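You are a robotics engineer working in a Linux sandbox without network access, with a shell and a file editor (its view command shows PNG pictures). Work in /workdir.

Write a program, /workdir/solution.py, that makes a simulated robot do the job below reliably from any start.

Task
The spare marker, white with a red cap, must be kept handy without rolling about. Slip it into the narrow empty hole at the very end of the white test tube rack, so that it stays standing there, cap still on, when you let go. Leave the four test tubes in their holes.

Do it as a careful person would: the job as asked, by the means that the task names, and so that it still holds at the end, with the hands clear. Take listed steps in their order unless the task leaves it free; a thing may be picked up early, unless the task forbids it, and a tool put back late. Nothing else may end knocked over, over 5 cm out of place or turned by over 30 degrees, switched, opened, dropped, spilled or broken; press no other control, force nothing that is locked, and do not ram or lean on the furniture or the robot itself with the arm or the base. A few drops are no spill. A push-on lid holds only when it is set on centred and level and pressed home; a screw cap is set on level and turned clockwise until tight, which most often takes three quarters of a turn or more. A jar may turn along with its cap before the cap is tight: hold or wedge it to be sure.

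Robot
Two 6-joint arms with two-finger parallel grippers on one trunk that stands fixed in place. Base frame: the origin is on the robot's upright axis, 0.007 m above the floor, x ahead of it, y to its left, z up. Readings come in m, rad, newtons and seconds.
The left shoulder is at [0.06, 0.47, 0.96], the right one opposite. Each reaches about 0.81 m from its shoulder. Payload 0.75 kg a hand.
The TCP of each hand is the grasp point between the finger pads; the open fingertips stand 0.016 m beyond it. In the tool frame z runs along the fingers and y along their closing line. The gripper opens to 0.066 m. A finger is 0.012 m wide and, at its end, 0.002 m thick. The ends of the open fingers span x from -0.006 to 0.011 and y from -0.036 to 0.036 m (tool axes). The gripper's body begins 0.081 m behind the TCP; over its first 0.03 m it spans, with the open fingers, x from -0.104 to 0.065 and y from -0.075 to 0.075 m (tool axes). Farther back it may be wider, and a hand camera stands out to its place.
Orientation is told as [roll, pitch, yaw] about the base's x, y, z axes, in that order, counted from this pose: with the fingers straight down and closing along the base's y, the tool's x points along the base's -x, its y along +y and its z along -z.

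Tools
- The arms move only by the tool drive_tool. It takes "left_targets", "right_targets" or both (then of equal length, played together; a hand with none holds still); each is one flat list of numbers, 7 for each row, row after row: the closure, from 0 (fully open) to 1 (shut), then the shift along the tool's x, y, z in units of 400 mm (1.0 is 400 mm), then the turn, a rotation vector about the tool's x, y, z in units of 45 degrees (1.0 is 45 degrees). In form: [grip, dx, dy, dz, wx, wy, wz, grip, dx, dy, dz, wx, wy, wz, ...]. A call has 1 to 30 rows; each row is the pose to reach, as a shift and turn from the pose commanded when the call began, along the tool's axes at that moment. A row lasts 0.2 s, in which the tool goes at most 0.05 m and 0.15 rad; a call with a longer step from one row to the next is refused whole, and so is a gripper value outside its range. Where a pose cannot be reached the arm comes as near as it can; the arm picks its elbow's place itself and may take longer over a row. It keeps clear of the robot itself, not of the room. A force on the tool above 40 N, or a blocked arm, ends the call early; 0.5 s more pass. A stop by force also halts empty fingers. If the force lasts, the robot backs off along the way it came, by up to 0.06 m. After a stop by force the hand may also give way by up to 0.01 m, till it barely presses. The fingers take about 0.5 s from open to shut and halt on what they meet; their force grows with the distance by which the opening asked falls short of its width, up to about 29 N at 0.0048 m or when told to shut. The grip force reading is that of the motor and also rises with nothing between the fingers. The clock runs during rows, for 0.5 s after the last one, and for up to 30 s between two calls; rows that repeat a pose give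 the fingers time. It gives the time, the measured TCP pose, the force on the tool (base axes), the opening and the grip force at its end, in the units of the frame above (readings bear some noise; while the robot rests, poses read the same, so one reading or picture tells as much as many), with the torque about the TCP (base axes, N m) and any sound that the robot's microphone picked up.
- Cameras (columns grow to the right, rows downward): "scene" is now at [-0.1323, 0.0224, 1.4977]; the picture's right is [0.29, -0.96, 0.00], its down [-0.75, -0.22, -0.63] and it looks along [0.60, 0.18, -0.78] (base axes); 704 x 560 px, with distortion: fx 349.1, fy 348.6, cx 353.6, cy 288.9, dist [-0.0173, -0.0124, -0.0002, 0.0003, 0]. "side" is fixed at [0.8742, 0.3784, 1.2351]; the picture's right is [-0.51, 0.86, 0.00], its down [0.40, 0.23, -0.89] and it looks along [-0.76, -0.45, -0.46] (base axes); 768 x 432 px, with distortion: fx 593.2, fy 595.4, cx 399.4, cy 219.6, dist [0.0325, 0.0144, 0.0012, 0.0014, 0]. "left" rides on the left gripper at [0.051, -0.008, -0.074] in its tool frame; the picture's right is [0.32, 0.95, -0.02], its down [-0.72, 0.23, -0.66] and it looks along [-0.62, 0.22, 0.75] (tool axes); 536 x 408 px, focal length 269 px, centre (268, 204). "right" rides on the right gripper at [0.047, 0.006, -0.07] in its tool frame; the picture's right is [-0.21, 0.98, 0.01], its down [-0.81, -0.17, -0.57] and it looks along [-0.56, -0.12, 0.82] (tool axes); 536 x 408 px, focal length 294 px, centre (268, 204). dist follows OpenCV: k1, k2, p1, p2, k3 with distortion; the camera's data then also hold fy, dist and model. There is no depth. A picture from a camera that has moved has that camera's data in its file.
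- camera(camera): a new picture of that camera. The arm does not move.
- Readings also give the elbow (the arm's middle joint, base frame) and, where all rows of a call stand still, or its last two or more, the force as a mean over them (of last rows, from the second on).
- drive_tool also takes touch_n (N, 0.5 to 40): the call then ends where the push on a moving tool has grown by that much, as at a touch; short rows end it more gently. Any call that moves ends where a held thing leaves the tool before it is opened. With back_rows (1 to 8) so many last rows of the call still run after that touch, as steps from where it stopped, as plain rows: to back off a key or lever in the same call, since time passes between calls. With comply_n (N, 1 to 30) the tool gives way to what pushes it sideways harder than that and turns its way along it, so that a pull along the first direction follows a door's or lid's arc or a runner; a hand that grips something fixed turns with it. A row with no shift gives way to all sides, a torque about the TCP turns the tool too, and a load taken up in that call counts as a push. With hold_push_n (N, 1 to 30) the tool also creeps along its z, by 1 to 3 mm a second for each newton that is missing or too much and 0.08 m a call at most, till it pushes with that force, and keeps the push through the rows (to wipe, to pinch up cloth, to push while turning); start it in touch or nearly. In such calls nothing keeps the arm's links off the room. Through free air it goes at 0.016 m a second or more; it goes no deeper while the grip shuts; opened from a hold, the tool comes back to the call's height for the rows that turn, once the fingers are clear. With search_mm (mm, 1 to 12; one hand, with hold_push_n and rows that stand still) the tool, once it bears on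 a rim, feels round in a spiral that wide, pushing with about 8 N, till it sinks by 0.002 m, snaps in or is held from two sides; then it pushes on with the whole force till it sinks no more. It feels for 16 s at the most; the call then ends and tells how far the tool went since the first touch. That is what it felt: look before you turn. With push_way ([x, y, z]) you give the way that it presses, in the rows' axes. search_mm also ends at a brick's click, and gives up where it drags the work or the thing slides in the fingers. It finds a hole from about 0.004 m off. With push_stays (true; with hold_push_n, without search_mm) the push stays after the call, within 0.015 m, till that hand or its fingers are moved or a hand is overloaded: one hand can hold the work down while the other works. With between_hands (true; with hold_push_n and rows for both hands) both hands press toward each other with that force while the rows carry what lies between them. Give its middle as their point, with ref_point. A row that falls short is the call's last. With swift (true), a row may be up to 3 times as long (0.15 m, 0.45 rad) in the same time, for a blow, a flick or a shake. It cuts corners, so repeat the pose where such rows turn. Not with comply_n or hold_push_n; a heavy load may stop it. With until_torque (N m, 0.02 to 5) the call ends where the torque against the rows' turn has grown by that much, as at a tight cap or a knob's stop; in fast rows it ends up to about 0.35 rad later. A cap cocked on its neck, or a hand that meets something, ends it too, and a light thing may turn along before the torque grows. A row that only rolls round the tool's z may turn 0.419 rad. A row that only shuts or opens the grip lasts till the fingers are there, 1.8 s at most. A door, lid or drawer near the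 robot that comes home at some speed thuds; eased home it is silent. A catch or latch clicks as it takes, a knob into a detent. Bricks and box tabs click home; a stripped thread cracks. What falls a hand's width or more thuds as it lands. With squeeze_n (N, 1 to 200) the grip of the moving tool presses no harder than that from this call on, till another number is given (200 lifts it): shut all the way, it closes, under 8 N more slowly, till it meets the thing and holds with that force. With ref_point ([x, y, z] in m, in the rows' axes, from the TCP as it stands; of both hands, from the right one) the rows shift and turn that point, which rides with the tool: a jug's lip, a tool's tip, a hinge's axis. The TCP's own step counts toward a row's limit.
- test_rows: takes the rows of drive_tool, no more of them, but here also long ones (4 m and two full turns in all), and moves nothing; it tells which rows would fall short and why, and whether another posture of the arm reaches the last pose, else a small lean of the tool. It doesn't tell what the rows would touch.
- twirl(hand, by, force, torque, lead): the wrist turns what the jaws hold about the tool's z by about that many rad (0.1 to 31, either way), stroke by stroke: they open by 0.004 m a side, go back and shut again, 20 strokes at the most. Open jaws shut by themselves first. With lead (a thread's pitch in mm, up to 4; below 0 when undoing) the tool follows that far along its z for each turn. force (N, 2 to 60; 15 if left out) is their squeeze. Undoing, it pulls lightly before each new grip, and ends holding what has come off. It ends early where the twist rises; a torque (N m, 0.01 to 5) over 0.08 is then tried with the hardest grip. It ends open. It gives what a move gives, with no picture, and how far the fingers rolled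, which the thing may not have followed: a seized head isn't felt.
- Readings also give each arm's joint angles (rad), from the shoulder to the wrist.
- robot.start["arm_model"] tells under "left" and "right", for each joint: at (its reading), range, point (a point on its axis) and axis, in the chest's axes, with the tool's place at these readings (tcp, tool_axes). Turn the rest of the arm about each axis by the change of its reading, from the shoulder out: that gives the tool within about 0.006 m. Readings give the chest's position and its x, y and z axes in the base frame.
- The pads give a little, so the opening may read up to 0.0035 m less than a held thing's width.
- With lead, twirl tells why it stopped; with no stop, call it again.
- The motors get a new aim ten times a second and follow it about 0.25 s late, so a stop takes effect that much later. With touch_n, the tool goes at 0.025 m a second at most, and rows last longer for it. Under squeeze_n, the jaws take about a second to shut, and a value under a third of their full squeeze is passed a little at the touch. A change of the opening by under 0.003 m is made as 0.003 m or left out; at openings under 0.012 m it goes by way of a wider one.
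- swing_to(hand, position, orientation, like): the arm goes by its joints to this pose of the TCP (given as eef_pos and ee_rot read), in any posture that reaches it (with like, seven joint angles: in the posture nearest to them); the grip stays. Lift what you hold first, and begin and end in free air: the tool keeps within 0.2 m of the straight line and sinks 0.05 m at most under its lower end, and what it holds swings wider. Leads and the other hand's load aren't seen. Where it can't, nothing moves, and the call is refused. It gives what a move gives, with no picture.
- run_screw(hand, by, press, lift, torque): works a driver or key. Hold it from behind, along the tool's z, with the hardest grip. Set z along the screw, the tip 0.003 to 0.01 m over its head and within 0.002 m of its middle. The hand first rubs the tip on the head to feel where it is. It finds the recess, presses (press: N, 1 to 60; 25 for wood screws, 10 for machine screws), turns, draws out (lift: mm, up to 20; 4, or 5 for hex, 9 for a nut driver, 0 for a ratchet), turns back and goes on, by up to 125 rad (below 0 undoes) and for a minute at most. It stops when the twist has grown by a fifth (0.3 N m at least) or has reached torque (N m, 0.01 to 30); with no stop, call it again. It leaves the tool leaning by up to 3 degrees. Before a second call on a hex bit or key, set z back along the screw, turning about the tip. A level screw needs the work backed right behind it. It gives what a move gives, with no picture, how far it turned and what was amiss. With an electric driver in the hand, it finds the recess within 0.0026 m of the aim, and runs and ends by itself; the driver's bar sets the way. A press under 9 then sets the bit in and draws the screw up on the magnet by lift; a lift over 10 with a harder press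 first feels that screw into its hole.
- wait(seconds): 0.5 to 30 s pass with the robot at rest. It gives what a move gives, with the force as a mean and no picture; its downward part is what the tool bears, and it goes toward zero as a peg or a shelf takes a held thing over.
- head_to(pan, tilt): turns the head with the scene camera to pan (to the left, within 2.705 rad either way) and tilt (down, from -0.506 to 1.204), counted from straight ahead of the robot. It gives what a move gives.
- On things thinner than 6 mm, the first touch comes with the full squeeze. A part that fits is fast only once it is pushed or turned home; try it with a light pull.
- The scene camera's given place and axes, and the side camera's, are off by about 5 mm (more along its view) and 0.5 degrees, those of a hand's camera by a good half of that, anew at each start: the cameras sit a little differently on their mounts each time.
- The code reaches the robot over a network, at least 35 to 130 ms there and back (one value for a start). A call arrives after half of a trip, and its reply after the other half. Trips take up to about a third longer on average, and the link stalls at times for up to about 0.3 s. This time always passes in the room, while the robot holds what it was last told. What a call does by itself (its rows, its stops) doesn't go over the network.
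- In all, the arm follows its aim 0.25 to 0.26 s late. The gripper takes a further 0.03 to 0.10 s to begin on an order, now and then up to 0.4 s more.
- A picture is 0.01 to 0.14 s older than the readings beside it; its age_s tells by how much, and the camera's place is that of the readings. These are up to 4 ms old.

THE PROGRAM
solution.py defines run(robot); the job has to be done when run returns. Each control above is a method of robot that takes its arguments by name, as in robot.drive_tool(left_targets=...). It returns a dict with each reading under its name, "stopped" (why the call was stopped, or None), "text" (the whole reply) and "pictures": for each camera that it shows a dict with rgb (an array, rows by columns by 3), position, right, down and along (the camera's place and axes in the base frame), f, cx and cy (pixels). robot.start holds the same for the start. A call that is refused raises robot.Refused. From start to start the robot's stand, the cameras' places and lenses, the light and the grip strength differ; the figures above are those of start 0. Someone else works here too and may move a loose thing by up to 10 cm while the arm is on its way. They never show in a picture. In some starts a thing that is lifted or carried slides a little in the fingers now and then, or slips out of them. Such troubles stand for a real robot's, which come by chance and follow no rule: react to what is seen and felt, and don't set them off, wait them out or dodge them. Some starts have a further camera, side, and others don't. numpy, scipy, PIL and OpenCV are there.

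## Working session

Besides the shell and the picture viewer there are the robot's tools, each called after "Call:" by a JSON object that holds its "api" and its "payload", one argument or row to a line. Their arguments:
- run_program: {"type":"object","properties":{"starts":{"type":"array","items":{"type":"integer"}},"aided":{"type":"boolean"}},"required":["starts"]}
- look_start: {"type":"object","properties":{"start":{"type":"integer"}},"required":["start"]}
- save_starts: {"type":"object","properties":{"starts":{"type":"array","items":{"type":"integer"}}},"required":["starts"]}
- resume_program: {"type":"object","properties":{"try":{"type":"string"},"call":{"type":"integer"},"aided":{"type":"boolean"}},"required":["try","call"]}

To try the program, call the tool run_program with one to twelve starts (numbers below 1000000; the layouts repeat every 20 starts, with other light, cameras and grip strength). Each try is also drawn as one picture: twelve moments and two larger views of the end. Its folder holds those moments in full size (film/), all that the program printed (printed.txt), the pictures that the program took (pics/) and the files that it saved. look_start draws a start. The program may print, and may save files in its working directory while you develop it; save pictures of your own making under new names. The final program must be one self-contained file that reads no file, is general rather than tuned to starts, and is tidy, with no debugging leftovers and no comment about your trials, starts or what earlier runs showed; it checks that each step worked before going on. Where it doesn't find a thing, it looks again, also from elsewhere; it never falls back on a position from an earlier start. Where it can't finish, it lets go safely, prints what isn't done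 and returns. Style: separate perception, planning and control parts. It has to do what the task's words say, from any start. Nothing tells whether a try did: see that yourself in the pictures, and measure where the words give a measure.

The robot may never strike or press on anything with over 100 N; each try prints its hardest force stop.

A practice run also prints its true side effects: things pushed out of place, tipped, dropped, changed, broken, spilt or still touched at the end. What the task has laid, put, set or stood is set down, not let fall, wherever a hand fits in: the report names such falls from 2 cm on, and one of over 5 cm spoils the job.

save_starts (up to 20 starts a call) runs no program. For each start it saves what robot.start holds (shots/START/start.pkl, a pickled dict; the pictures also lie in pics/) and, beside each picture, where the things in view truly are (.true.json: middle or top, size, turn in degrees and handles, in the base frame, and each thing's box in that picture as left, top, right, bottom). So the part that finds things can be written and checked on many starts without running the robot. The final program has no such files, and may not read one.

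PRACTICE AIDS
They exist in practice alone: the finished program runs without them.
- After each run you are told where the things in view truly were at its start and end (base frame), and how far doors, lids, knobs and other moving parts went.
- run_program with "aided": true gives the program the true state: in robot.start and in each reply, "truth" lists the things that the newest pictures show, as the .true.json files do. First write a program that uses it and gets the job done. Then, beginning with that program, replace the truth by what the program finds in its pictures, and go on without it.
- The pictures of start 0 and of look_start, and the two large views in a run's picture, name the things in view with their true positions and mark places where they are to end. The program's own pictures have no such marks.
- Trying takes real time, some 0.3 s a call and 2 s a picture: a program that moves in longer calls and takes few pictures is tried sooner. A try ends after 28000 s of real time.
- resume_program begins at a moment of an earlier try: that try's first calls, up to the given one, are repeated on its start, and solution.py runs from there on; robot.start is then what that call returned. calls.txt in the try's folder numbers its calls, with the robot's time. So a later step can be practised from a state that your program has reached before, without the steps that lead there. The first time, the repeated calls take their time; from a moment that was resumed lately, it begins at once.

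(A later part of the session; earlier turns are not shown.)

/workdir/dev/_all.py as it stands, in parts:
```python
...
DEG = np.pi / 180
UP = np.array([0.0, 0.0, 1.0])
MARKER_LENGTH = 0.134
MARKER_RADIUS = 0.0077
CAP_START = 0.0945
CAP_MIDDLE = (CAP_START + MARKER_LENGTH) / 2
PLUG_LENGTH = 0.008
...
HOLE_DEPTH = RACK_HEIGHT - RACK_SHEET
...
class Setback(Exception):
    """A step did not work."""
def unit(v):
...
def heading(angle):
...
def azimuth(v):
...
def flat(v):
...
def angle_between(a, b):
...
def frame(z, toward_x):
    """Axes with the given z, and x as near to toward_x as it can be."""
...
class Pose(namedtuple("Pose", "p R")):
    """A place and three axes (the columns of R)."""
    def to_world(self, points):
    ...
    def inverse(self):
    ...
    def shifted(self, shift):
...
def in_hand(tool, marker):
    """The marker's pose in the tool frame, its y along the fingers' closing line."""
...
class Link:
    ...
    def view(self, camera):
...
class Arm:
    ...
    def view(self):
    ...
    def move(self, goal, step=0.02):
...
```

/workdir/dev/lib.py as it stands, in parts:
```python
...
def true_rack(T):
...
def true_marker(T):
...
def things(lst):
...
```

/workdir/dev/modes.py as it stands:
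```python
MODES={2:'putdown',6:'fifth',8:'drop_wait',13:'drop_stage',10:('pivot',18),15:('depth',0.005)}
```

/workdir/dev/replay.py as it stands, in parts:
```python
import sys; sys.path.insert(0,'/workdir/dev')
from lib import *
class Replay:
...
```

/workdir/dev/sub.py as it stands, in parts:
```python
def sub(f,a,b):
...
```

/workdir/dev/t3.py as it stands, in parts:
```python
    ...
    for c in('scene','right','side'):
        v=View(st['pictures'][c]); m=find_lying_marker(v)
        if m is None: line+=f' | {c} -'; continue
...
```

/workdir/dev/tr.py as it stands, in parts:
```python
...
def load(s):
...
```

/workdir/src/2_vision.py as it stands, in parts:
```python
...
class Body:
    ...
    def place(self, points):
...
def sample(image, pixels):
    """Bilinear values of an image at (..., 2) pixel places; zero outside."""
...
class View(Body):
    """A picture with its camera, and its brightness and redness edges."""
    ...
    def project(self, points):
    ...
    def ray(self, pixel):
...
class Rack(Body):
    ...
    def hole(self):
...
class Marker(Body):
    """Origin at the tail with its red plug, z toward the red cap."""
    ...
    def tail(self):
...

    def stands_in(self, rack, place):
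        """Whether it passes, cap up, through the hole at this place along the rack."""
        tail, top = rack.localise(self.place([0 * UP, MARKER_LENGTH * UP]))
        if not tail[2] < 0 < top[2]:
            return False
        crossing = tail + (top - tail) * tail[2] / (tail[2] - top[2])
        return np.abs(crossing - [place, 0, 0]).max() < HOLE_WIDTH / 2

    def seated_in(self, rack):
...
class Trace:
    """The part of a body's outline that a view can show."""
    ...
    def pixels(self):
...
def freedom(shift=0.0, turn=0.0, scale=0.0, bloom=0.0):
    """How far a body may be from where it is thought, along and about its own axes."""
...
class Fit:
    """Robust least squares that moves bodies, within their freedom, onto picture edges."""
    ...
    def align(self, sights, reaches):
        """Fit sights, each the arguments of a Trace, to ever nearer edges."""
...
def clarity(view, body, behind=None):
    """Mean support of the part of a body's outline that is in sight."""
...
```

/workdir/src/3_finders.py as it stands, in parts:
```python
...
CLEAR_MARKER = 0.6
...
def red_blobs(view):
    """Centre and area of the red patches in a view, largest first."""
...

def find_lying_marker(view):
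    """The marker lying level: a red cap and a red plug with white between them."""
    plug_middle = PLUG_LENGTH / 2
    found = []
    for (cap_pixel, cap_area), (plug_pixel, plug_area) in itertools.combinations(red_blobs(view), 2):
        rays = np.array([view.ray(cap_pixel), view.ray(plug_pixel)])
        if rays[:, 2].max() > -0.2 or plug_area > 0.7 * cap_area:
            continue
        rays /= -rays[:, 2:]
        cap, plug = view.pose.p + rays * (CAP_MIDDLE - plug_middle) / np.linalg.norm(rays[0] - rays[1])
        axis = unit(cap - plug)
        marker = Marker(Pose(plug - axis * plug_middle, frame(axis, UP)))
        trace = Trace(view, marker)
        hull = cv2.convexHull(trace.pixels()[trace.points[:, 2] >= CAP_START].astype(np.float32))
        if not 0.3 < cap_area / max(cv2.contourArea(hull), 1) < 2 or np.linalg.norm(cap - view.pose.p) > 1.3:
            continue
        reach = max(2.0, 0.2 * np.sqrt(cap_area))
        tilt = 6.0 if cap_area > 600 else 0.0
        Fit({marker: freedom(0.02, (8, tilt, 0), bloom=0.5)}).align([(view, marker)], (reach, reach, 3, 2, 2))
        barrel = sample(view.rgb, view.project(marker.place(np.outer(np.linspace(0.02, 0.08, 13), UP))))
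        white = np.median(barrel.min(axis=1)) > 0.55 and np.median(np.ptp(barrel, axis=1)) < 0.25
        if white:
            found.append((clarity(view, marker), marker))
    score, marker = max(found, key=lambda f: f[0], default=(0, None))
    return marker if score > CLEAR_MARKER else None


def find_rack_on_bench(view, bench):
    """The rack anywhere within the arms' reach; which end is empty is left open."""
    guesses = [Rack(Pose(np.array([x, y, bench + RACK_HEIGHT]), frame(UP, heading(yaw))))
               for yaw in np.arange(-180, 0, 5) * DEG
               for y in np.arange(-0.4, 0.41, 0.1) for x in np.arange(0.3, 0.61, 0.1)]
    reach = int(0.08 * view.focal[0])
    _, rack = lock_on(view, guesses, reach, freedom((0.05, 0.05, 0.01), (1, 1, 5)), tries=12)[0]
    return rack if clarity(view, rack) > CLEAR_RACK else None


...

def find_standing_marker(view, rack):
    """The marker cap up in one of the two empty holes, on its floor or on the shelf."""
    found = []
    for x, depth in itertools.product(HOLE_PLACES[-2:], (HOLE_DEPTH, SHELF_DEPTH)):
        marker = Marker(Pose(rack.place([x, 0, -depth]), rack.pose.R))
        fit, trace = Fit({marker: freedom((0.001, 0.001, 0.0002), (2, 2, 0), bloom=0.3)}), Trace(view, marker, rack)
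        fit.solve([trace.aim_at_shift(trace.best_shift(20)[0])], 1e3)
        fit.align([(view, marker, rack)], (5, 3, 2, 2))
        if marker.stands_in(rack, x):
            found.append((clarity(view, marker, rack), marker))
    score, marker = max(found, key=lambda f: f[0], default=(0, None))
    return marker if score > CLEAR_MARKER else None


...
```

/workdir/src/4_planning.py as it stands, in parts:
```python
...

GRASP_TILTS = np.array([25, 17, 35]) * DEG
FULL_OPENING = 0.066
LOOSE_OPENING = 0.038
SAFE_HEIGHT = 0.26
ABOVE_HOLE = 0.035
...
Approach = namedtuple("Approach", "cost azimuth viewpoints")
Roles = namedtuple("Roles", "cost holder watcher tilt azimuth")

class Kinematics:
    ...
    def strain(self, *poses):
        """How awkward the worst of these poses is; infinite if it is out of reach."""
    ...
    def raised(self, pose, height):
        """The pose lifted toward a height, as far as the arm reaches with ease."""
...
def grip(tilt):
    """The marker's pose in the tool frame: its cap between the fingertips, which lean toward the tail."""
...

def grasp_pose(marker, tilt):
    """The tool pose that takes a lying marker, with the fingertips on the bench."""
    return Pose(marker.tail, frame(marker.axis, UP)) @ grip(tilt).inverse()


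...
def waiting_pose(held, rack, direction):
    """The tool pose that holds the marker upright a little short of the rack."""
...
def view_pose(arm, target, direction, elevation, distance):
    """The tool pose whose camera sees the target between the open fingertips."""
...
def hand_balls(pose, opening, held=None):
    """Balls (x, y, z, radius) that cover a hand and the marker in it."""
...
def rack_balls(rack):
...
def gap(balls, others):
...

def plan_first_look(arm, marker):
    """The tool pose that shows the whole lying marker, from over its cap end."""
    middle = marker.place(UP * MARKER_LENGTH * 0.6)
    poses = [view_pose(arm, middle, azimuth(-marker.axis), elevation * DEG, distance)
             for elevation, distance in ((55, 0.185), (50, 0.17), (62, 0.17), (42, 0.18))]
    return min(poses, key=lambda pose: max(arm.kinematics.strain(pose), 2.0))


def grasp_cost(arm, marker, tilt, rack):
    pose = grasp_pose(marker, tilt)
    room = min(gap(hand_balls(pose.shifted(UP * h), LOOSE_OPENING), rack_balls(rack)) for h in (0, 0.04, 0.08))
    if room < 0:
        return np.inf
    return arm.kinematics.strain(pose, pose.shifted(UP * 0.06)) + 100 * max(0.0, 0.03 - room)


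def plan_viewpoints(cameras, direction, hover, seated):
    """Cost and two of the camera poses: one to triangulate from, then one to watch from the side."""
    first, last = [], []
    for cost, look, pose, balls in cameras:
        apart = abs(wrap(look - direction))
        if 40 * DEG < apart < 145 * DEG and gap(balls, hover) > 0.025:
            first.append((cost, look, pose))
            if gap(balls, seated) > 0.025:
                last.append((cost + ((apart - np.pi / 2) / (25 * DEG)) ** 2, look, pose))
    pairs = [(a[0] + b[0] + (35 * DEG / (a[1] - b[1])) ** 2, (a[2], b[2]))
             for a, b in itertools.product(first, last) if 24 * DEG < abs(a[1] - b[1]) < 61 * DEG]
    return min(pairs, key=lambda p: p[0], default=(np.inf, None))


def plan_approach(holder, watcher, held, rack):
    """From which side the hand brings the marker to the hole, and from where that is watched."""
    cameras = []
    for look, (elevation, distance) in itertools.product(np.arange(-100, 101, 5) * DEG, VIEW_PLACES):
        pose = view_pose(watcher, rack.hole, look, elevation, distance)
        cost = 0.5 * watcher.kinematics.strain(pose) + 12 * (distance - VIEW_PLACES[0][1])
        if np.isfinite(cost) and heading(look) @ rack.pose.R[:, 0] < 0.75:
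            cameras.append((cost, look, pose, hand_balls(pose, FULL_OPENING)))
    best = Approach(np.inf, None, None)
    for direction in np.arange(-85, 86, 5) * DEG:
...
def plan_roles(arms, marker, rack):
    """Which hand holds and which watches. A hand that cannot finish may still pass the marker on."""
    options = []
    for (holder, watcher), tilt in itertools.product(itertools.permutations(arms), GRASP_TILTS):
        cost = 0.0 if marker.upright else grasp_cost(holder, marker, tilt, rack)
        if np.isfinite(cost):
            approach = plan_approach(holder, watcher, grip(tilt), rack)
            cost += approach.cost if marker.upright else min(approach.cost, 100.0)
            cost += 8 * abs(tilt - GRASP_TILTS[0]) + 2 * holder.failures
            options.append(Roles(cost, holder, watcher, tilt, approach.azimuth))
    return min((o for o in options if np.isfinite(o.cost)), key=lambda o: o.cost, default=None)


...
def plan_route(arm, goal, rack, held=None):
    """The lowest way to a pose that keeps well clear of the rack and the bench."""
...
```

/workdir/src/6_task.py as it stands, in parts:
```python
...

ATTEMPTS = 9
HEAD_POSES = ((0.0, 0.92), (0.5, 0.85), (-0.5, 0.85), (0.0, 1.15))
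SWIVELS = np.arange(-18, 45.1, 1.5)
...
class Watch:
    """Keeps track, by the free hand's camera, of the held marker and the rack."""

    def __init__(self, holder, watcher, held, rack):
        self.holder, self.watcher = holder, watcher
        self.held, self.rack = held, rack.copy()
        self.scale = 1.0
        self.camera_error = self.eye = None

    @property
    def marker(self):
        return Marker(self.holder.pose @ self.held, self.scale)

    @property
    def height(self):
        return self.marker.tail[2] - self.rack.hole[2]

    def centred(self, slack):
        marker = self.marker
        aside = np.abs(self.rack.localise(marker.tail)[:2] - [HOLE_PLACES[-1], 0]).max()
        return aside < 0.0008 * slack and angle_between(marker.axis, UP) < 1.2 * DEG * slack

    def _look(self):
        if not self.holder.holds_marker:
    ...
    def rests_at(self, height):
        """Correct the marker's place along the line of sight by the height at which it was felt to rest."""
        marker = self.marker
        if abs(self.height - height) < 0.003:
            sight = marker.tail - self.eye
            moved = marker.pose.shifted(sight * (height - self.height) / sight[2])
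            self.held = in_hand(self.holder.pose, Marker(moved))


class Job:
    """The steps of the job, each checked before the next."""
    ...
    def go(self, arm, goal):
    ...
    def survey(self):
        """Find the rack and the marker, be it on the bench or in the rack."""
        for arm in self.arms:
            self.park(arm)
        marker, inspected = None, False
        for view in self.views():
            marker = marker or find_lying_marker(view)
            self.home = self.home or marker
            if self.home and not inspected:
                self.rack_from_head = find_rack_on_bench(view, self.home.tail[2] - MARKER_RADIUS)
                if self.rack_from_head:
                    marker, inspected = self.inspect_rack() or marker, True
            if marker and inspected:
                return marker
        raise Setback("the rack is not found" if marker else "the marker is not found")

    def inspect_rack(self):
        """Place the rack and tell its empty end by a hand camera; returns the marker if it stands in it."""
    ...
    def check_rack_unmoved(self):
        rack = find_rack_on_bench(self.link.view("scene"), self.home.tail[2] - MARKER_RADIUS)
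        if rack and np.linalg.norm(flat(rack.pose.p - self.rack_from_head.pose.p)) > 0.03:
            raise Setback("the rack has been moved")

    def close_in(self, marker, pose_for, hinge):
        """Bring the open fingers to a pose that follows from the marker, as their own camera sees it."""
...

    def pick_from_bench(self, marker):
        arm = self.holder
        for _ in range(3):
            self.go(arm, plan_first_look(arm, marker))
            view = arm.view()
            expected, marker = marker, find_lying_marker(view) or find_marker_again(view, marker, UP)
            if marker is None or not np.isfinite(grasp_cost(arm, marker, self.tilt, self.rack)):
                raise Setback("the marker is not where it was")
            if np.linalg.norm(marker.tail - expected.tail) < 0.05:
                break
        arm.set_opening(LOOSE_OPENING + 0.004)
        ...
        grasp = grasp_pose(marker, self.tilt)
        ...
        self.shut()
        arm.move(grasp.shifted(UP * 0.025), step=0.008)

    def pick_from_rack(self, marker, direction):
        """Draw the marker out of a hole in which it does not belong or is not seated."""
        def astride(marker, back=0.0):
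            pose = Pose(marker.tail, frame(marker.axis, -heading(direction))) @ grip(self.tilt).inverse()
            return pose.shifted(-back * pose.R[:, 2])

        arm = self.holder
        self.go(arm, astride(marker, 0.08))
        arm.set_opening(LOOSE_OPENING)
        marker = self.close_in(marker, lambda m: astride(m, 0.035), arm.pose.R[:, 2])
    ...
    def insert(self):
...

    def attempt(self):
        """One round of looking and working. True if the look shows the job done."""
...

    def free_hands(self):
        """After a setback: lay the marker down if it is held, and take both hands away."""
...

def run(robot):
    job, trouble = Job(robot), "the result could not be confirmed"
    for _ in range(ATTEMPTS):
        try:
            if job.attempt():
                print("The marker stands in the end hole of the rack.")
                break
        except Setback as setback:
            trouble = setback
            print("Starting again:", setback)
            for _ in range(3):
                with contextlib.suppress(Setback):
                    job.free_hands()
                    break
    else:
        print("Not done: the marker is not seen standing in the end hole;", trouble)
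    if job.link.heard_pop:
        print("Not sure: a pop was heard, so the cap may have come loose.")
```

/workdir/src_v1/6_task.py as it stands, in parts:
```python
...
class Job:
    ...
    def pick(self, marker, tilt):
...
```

```bash
cd /workdir && rm -rf src_v2 && cp -r src src_v2 && cat > tmp/e.py <<'E'
import sys; sys.path.insert(0,'/workdir/dev')
from sub import sub
s=open('/workdir/src/3_finders.py').read()
a=s.index('def find_lying_marker'); b=s.index('def find_rack_on_bench')
s=s[:a]+'''def marker_guesses(view, bench):
    """Markers whose cap and plug would make two of the red patches, each with its cap's area."""
    plug_middle = PLUG_LENGTH / 2
    for (cap_pixel, cap_area), (plug_pixel, plug_area) in itertools.combinations(red_blobs(view), 2):
        rays = np.array([view.ray(cap_pixel), view.ray(plug_pixel)])
        if rays[:, 2].max() > -0.2 or plug_area > 0.7 * cap_area:
            continue
        lying, standing = rays / -rays[:, 2:], rays / np.linalg.norm(flat(rays), axis=1, keepdims=True)
        for ends in (lying,) if bench is None else (standing, lying):
            cap, plug = view.pose.p + ends * (CAP_MIDDLE - plug_middle) / np.linalg.norm(ends[0] - ends[1])
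            axis = unit(cap - plug)
            on_bench = np.linalg.norm(cap - view.pose.p) < 1.3 and (bench is None or abs(plug[2] - bench) < 0.06)
            if on_bench and (ends is lying or angle_between(axis, UP) < 8 * DEG):
                yield Marker(Pose(plug - axis * plug_middle, frame(axis, UP if ends is lying else -rays[0]))), cap_area
                break


def find_free_marker(view, bench=None):
    """A red cap and a red plug with white between them: lying, or also standing if the bench is known."""
    found = []
    for marker, cap_area in marker_guesses(view, bench):
        trace = Trace(view, marker)
        hull = cv2.convexHull(trace.pixels()[trace.points[:, 2] >= CAP_START].astype(np.float32))
        if not 0.3 < cap_area / max(cv2.contourArea(hull), 1) < 2:
            continue
        reach = max(2.0, 0.2 * np.sqrt(cap_area))
        tilt = 6.0 if cap_area > 600 else 0.0
        Fit({marker: freedom(0.02, (8, tilt, 0), bloom=0.5)}).align([(view, marker)], (reach, reach, 3, 2, 2))
        barrel = sample(view.rgb, view.project(marker.place(np.outer(np.linspace(0.02, 0.08, 13), UP))))
        white = np.median(barrel.min(axis=1)) > 0.55 and np.median(np.ptp(barrel, axis=1)) < 0.25
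        if white:
            found.append((clarity(view, marker), marker))
    score, marker = max(found, key=lambda f: f[0], default=(0, None))
    return marker if score > CLEAR_MARKER else None


'''+s[b:]
s=s.replace('def find_standing_marker','def find_marker_in_rack')
open('/workdir/src/3_finders.py','w').write(s)
P='src/4_planning.py'
sub(P,'"cost holder watcher tilt azimuth"','"cost holder watcher tilt side"')
sub(P,'np.array([25, 17, 35]) * DEG','np.array([25, 17, 35, 0]) * DEG')
sub(P,'''def grasp_pose(marker, tilt):
    """The tool pose that takes a lying marker, with the fingertips on the bench."""
    return Pose(marker.tail, frame(marker.axis, UP)) @ grip(tilt).inverse()''','''def grasp_pose(marker, tilt, side=UP):
    """The tool pose that takes the marker from a side; from above, the fingertips touch the bench."""
    return Pose(marker.tail, frame(marker.axis, side)) @ grip(tilt).inverse()''')
sub(P,'''    """The tool pose that shows the whole lying marker, from over its cap end."""
    middle = marker.place(UP * MARKER_LENGTH * 0.6)
    poses = [view_pose(arm, middle, azimuth(-marker.axis), elevation * DEG, distance)
             for elevation, distance in ((55, 0.185), (50, 0.17), (62, 0.17), (42, 0.18))]
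    return min(poses, key=lambda pose: max(arm.kinematics.strain(pose), 2.0))


def grasp_cost(arm, marker, tilt, rack):
    pose = grasp_pose(marker, tilt)
    room = min(gap(hand_balls(pose.shifted(UP * h), LOOSE_OPENING), rack_balls(rack)) for h in (0, 0.04, 0.08))
    if room < 0:
        return np.inf
    return arm.kinematics.strain(pose, pose.shifted(UP * 0.06)) + 100 * max(0.0, 0.03 - room)
''','''    """The tool pose that shows the whole lying marker, from over its cap end."""
    def cost(pose):
        room = gap(hand_balls(pose, FULL_OPENING), rack_balls(rack))
        return max(arm.kinematics.strain(pose), 2.0) + 300 * max(0.0, 0.025 - room)

    middle = marker.place(UP * MARKER_LENGTH * 0.6)
    poses = [view_pose(arm, middle, azimuth(-marker.axis), elevation * DEG, distance)
             for elevation, distance in ((55, 0.185), (50, 0.17), (62, 0.17), (42, 0.18))]
    return min(poses + [grasp_pose(marker, tilt).shifted(UP * 0.06)], key=cost)


def grasp_cost(arm, marker, tilt, rack, side=UP):
    pose = grasp_pose(marker, tilt, side)
    room = min(gap(hand_balls(pose.shifted(side * d), LOOSE_OPENING), rack_balls(rack)) for d in (0, 0.04, 0.08))
    if room < 0:
        return np.inf
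    lifted = pose.shifted(UP * (HOLE_DEPTH + ABOVE_HOLE) * marker.upright)
    return arm.kinematics.strain(pose, pose.shifted(side * 0.06), lifted) + 100 * max(0.0, 0.03 - room)


def plan_grasp(arm, marker, tilt, rack):
    """Cost, and the side from which the hand best takes the marker."""
    sides = [-heading(a) for a in np.arange(-85, 86, 10) * DEG] if marker.upright else [UP]
    return min(((grasp_cost(arm, marker, tilt, rack, side) + 0.3 * abs(side[1]), side) for side in sides),
               key=lambda o: o[0])


def plan_carry(arm, pose, held, rack):
    """The pose moved from the bench's edge to the rack's line, where the marker can be raised over the bench."""
    for _ in range(10):
        ahead = pose.shifted([0.01, 0.0, 0.0])
        balls = hand_balls(ahead, arm.opening, held)
        if (balls[:, 0].max() > rack.hole[0] + 0.025 or gap(balls, rack_balls(rack)) < 0.04
                or arm.kinematics.strain(ahead, ahead.shifted(UP * 0.1)) > 4.5):
            break
        pose = ahead
    return pose
''')
sub(P,'def plan_first_look(arm, marker):','def plan_first_look(arm, marker, tilt, rack):')
sub(P,'''        cost = 0.0 if marker.upright else grasp_cost(holder, marker, tilt, rack)
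        if np.isfinite(cost):
            approach = plan_approach(holder, watcher, grip(tilt), rack)
            cost += approach.cost if marker.upright else min(approach.cost, 100.0)
            cost += 8 * abs(tilt - GRASP_TILTS[0]) + 2 * holder.failures
            options.append(Roles(cost, holder, watcher, tilt, approach.azimuth))
    return min((o for o in options if np.isfinite(o.cost)), key=lambda o: o.cost, default=None)''','''        cost, side = plan_grasp(holder, marker, tilt, rack)
        if np.isfinite(cost):
            cost += min(plan_approach(holder, watcher, grip(tilt), rack).cost, 100.0)
            cost += 8 * abs(tilt - GRASP_TILTS[0]) + 2 * holder.failures
            options.append(Roles(cost, holder, watcher, tilt, side))
    return min(options, key=lambda o: o.cost, default=None)''')
T='src/6_task.py'
sub(T,'''            marker = marker or find_lying_marker(view)
            self.home = self.home or marker
            if self.home and not inspected:
                self.rack_from_head = find_rack_on_bench(view, self.home.tail[2] - MARKER_RADIUS)
                if self.rack_from_head:
                    marker, inspected = self.inspect_rack() or marker, True
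''','''            marker = find_free_marker(view, self.home and self.home.bench) or marker
            home = self.home or marker
            if home and not inspected:
                self.rack_from_head = find_rack_on_bench(view, home.bench)
                if self.rack_from_head:
                    self.home = home
                    marker, inspected = self.inspect_rack() or marker, True
''')
sub(T,'self.link.view("scene"), self.home.tail[2] - MARKER_RADIUS)','self.link.view("scene"), self.home.bench)')
sub(T,'find_standing_marker','find_marker_in_rack')
sub('src/2_vision.py','''    def stands_in(self, rack, place):''','''    @property
    def bench(self):
        """Height of what it lies on."""
        return self.tail[2] - MARKER_RADIUS

    def stands_in(self, rack, place):''')
sub(T,'def pick_from_bench(self, marker):','def pick_lying(self, marker):')
sub(T,'plan_first_look(arm, marker))','plan_first_look(arm, marker, self.tilt, self.rack))')
sub(T,'find_lying_marker(view) or','find_free_marker(view) or')
sub(T,'''        arm.move(grasp.shifted(UP * 0.025), step=0.008)
''','''        lifted = grasp.shifted(UP * 0.03)
        arm.move(lifted, step=0.008)
        arm.move(plan_carry(arm, lifted, grip(self.tilt), self.rack))
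''')
sub(T,'''    def pick_from_rack(self, marker, direction):
        """Draw the marker out of a hole in which it does not belong or is not seated."""
        def astride(marker, back=0.0):
            pose = Pose(marker.tail, frame(marker.axis, -heading(direction))) @ grip(self.tilt).inverse()
            return pose.shifted(-back * pose.R[:, 2])

        arm = self.holder
        self.go(arm, astride(marker, 0.08))
''','''    def pick_upright(self, marker, side):
        """Take the marker where it stands on the bench, in the wrong hole or not fully seated."""
        def astride(marker, back=0.0):
            pose = grasp_pose(marker, self.tilt, side)
            return pose.shifted(-back * pose.R[:, 2])

        arm = self.holder
        self.go(arm, arm.kinematics.raised(astride(marker, 0.07), self.rack.bench + SAFE_HEIGHT))
        marker = self.close_in(marker, lambda m: astride(m, 0.07), arm.pose.R[:, 2])
''')
s=open('/workdir/'+T).read()
a=s.index('    def attempt(self):'); b=s.index('    def free_hands'); c=s.index('def run(robot)')
s=s[:a]+'''    def pick(self, marker):
        roles = plan_roles(self.arms, marker, self.rack)
        if roles is None:
            raise Setback("no hand reaches the marker")
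        _, self.holder, self.watcher, self.tilt, side = roles
        if marker.upright:
            self.pick_upright(marker, side)
        else:
            self.pick_lying(marker)

'''+s[b:c]+'''def run(robot):
    job, trouble = Job(robot), "it did not stay there"
    for attempts_left in range(ATTEMPTS, -1, -1):
        try:
            marker = job.survey()
            if marker.seated_in(job.rack):
                print("The marker stands in the end hole of the rack.")
                break
            if attempts_left:
                job.pick(marker)
                job.insert()
        except MISHAPS as mishap:
            trouble = mishap
            print("Starting again:", mishap)
            for _ in range(3):
                with contextlib.suppress(*MISHAPS):
                    job.free_hands()
                    break
    else:
        print("Not done: the marker is not seen standing in the end hole;", trouble)
    if job.link.heard_pop:
        print("Not sure: a pop was heard, so the cap may have come loose.")
'''
s=s.replace('ATTEMPTS = 9\n','ATTEMPTS = 8\nMISHAPS = (Setback, ValueError, ArithmeticError, cv2.error)\n')
open('/workdir/'+T,'w').write(s)
s=open('/workdir/dev/hooks.py').read().replace('find_standing_marker','find_marker_in_rack'); open('/workdir/dev/hooks.py','w').write(s)
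s=open('/workdir/dev/t3.py').read().replace('find_lying_marker','find_free_marker'); open('/workdir/dev/t3.py','w').write(s)
E
python3 tmp/e.py && cat > tmp/q.py <<'E'
import sys; sys.path.insert(0,'/workdir/dev')
from replay import *
for r in('011_start208','011_start213'):
    L=Replay(r).L
    home=[find_free_marker(View(e[2]['pictures']['scene'])) for e in L[:8] if e[0]=='camera' and e[1]['camera']=='scene'][0]
    for i in range(27,50):
        if L[i][0]=='camera':
            c=L[i][1]['camera']; T=things(L[i][2]['truth']); v=View(L[i][2]['pictures'][c])
            m=find_free_marker(v,home.bench); print(r,i,c,round(home.bench,3),T.get('marker',{}).get('c')*1e3,m and (m.tail*1e3,m.axis,clarity(v,m)))
class Rb: pass
for s in range(20):
    st,T=load(s); rb=Rb(); rb.start=st; J=Job(rb); rack=true_rack(T); m=true_marker(T); line=f'{s:2d}'
    others=[]
    for f in glob.glob(f'/workdir/shots/{s}/pics/*.true.json'):
        for t in json.load(open(f))['things']:
            if 'flask' in t['name'] or 'beaker' in t['name']: others.append(t)
    if s==0: print(others[0],{t['name'] for t in others})
    ob=np.array([(*t['centre'][:2],rack.bench+z,r) for t in others for z,r in((0.02,.042),(.05,.033),(.08,.022),(.11,.017),(.135,.018))])
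    for h in J.arms:
        if not np.isfinite(grasp_cost(h,m,25*DEG,rack)): continue
        w=[a for a in J.arms if a is not h][0]; held=grip(25*DEG); J.link.readings[h.name+'_gripper_width']=0.014
        g=grasp_pose(m,25*DEG).shifted(UP*.03); c=plan_carry(h,g,held,rack); ap=plan_approach(h,w,held,rack)
        if ap.viewpoints is None: continue
        class A: pose=c; opening=.014; kinematics=h.kinematics
        route=plan_route(A,waiting_pose(held,rack,ap.azimuth).shifted(-.05*heading(ap.azimuth)),rack,held)
        B=np.vstack([hand_balls(p,.014,held) for p in route]); mid=np.array([(p@held).to_world(UP*.067) for p in route])
        line+=f' | {h.name} cap {g.p[0]:.2f} in {c.p[0]-g.p[0]:.2f} flask {gap(B,ob):.3f} rack {gap(B,rack_balls(rack)):.3f} minx {mid[:,0].min():.2f} maxh {mid[:,2].max()-rack.bench:.2f}'
    print(line)
E
python3 tmp/q.py
```

```text
011_start208 30 scene 0.813 [471. -46. 872.] (array([457.73, -54.69, 826.78]), array([0.  , 0.01, 1.  ]), np.float64(0.786515638563368))
011_start208 32 left 0.813 [471. -46. 872.] (array([501.97, -52.08, 800.13]), array([-0.05, -0.05,  1.  ]), np.float64(0.7740637779235839))
011_start208 36 scene 0.813 [471. -46. 872.] (array([457.58, -54.43, 826.93]), array([0., 0., 1.]), np.float64(0.7844579908582899))
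011_start208 38 left 0.813 [471. -46. 872.] (array([500.76, -50.16, 801.97]), array([-0.05, -0.05,  1.  ]), np.float64(0.7813643561469183))
011_start208 42 scene 0.813 [471. -46. 872.] (array([457.11, -54.52, 827.46]), array([0., 0., 1.]), np.float64(0.7889554341634114))
011_start208 44 left 0.813 [471. -46. 872.] (array([501.82, -51.23, 800.65]), array([-0.06, -0.05,  1.  ]), np.float64(0.761741917307784))
011_start208 48 scene 0.813 [471. -46. 872.] (array([456.3 , -54.46, 828.54]), array([0., 0., 1.]), np.float64(0.791363016764323))
011_start213 30 scene 0.815 [356. 134. 868.] (array([337.82, 127.61, 831.52]), array([-0.,  0.,  1.]), np.float64(0.7676111857096354))
011_start213 32 left 0.815 [356. 134. 868.] None
011_start213 36 scene 0.815 [356. 134. 868.] (array([337.9 , 127.59, 831.34]), array([-0.,  0.,  1.]), np.float64(0.7643807305230035))
011_start213 38 left 0.815 [356. 134. 868.] None
011_start213 42 scene 0.815 [356. 134. 868.] (array([336.52, 127.23, 833.42]), array([-0.,  0.,  1.]), np.float64(0.7654455396864149))
011_start213 44 left 0.815 [356. 134. 868.] None
011_start213 48 scene 0.815 [356. 134. 868.] (array([337.52, 127.57, 831.87]), array([-0.,  0.,  1.]), np.float64(0.7655443827311198))
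{'name': 'conical flask', 'centre': [0.63, 0.108, 0.865], 'size': [0.084, 0.084, 0.145], 'yaw': -116.0, 'tilt': 0, 'foot_top_z': [0.793, 0.938], 'box': [230, 340, 310, 447]} {'conical flask'}
 0 | left cap 0.32 in 0.08 flask 0.123 rack 0.067 minx 0.41 maxh 0.18 | right cap 0.32 in 0.08 flask 0.123 rack 0.071 minx 0.41 maxh 0.18
 1 | left cap 0.31 in 0.08 flask 0.162 rack 0.068 minx 0.39 maxh 0.18 | right cap 0.31 in 0.08 flask 0.162 rack 0.072 minx 0.40 maxh 0.18
 2 | left cap 0.29 in 0.00 flask 0.194 rack 0.068 minx 0.34 maxh 0.18 | right cap 0.29 in 0.05 flask 0.145 rack 0.078 minx 0.35 maxh 0.18
 3 | left cap 0.29 in 0.09 flask 0.081 rack 0.068 minx 0.40 maxh 0.18 | right cap 0.29 in 0.10 flask 0.075 rack 0.074 minx 0.40 maxh 0.18
 4 | left cap 0.32 in 0.08 flask 0.170 rack 0.068 minx 0.40 maxh 0.18 | right cap 0.32 in 0.08 flask 0.170 rack 0.075 minx 0.41 maxh 0.18
 5 | right cap 0.27 in 0.10 flask 0.076 rack 0.075 minx 0.40 maxh 0.21
 6 | left cap 0.25 in 0.00 flask 0.210 rack 0.067 minx 0.31 maxh 0.18 | right cap 0.25 in 0.08 flask 0.149 rack 0.076 minx 0.34 maxh 0.21
 7 | left cap 0.25 in 0.10 flask 0.092 rack 0.068 minx 0.36 maxh 0.18 | right cap 0.25 in 0.10 flask 0.092 rack 0.073 minx 0.36 maxh 0.18
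 8 | left cap 0.27 in 0.00 flask 0.164 rack 0.067 minx 0.32 maxh 0.18 | right cap 0.27 in 0.10 flask 0.075 rack 0.074 minx 0.39 maxh 0.18
 9 | left cap 0.28 in 0.05 flask 0.123 rack 0.068 minx 0.34 maxh 0.18 | right cap 0.28 in 0.05 flask 0.123 rack 0.077 minx 0.34 maxh 0.18
10 | left cap 0.26 in 0.00 flask 0.188 rack 0.068 minx 0.32 maxh 0.18 | right cap 0.26 in 0.06 flask 0.140 rack 0.077 minx 0.33 maxh 0.18
11 | left cap 0.27 in 0.07 flask 0.108 rack 0.068 minx 0.35 maxh 0.18 | right cap 0.27 in 0.07 flask 0.108 rack 0.073 minx 0.35 maxh 0.18
12 | left cap 0.25 in 0.09 flask 0.087 rack 0.068 minx 0.34 maxh 0.18 | right cap 0.25 in 0.09 flask 0.087 rack 0.075 minx 0.34 maxh 0.18
13 | left cap 0.28 in 0.07 flask 0.152 rack 0.067 minx 0.35 maxh 0.18 | right cap 0.28 in 0.07 flask 0.153 rack 0.073 minx 0.36 maxh 0.18
14 | left cap 0.30 in 0.01 flask 0.192 rack 0.068 minx 0.37 maxh 0.18 | right cap 0.30 in 0.10 flask 0.131 rack 0.073 minx 0.42 maxh 0.18
15 | left cap 0.24 in 0.00 flask 0.164 rack 0.067 minx 0.29 maxh 0.18 | right cap 0.24 in 0.10 flask 0.101 rack 0.076 minx 0.35 maxh 0.18
16 | left cap 0.25 in 0.06 flask 0.143 rack 0.068 minx 0.32 maxh 0.18 | right cap 0.25 in 0.06 flask 0.144 rack 0.075 minx 0.32 maxh 0.18
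17 | left cap 0.27 in 0.07 flask 0.123 rack 0.068 minx 0.35 maxh 0.18 | right cap 0.27 in 0.07 flask 0.123 rack 0.077 minx 0.36 maxh 0.18
18 | left cap 0.25 in 0.09 flask 0.090 rack 0.068 minx 0.36 maxh 0.18 | right cap 0.25 in 0.09 flask 0.090 rack 0.073 minx 0.36 maxh 0.18
19 | left cap 0.27 in 0.08 flask 0.098 rack 0.068 minx 0.36 maxh 0.18 | right cap 0.27 in 0.08 flask 0.099 rack 0.075 minx 0.36 maxh 0.18
```

```bash
cd /workdir && cat > tmp/e.py <<'E'
import sys; sys.path.insert(0,'/workdir/dev')
from sub import sub
sub('src/2_vision.py','''    def stands_in(self, rack, place):''','''    def slid_to(self, eye, height):
        """The marker moved along the line of sight until its tail is at this height."""
        sight = self.tail - eye
        return Marker(self.pose.shifted(sight * (height - self.tail[2]) / sight[2]))

    def stands_in(self, rack, place):''')
sub('src/3_finders.py','''        if white:
            found.append((clarity(view, marker), marker))''','''        if white:
            found.append((clarity(view, marker), marker.slid_to(view.pose.p, bench) if marker.upright else marker))''')
sub('src/6_task.py','''        marker = self.marker
        if abs(self.height - height) < 0.003:
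            sight = marker.tail - self.eye
            moved = marker.pose.shifted(sight * (height - self.height) / sight[2])
            self.held = in_hand(self.holder.pose, Marker(moved))''','''        if abs(self.height - height) < 0.003:
            self.held = in_hand(self.holder.pose, self.marker.slid_to(self.eye, self.rack.hole[2] + height))''')
E
python3 tmp/e.py; echo "MODES={8:'drop_wait',13:'drop_stage',4:'drop_hover',12:'drop_hover',1:('pivot',17),14:('pivot',-16),2:('lay',0.40,-0.12,120),9:('lay',0.33,0.12,-60),0:('lay',0.47,-0.03,0),7:('lay',0.33,0.11,0)}" > dev/modes.py; dev/build.sh dev/modes.py dev/faults.py
```

```text
(no output)
```

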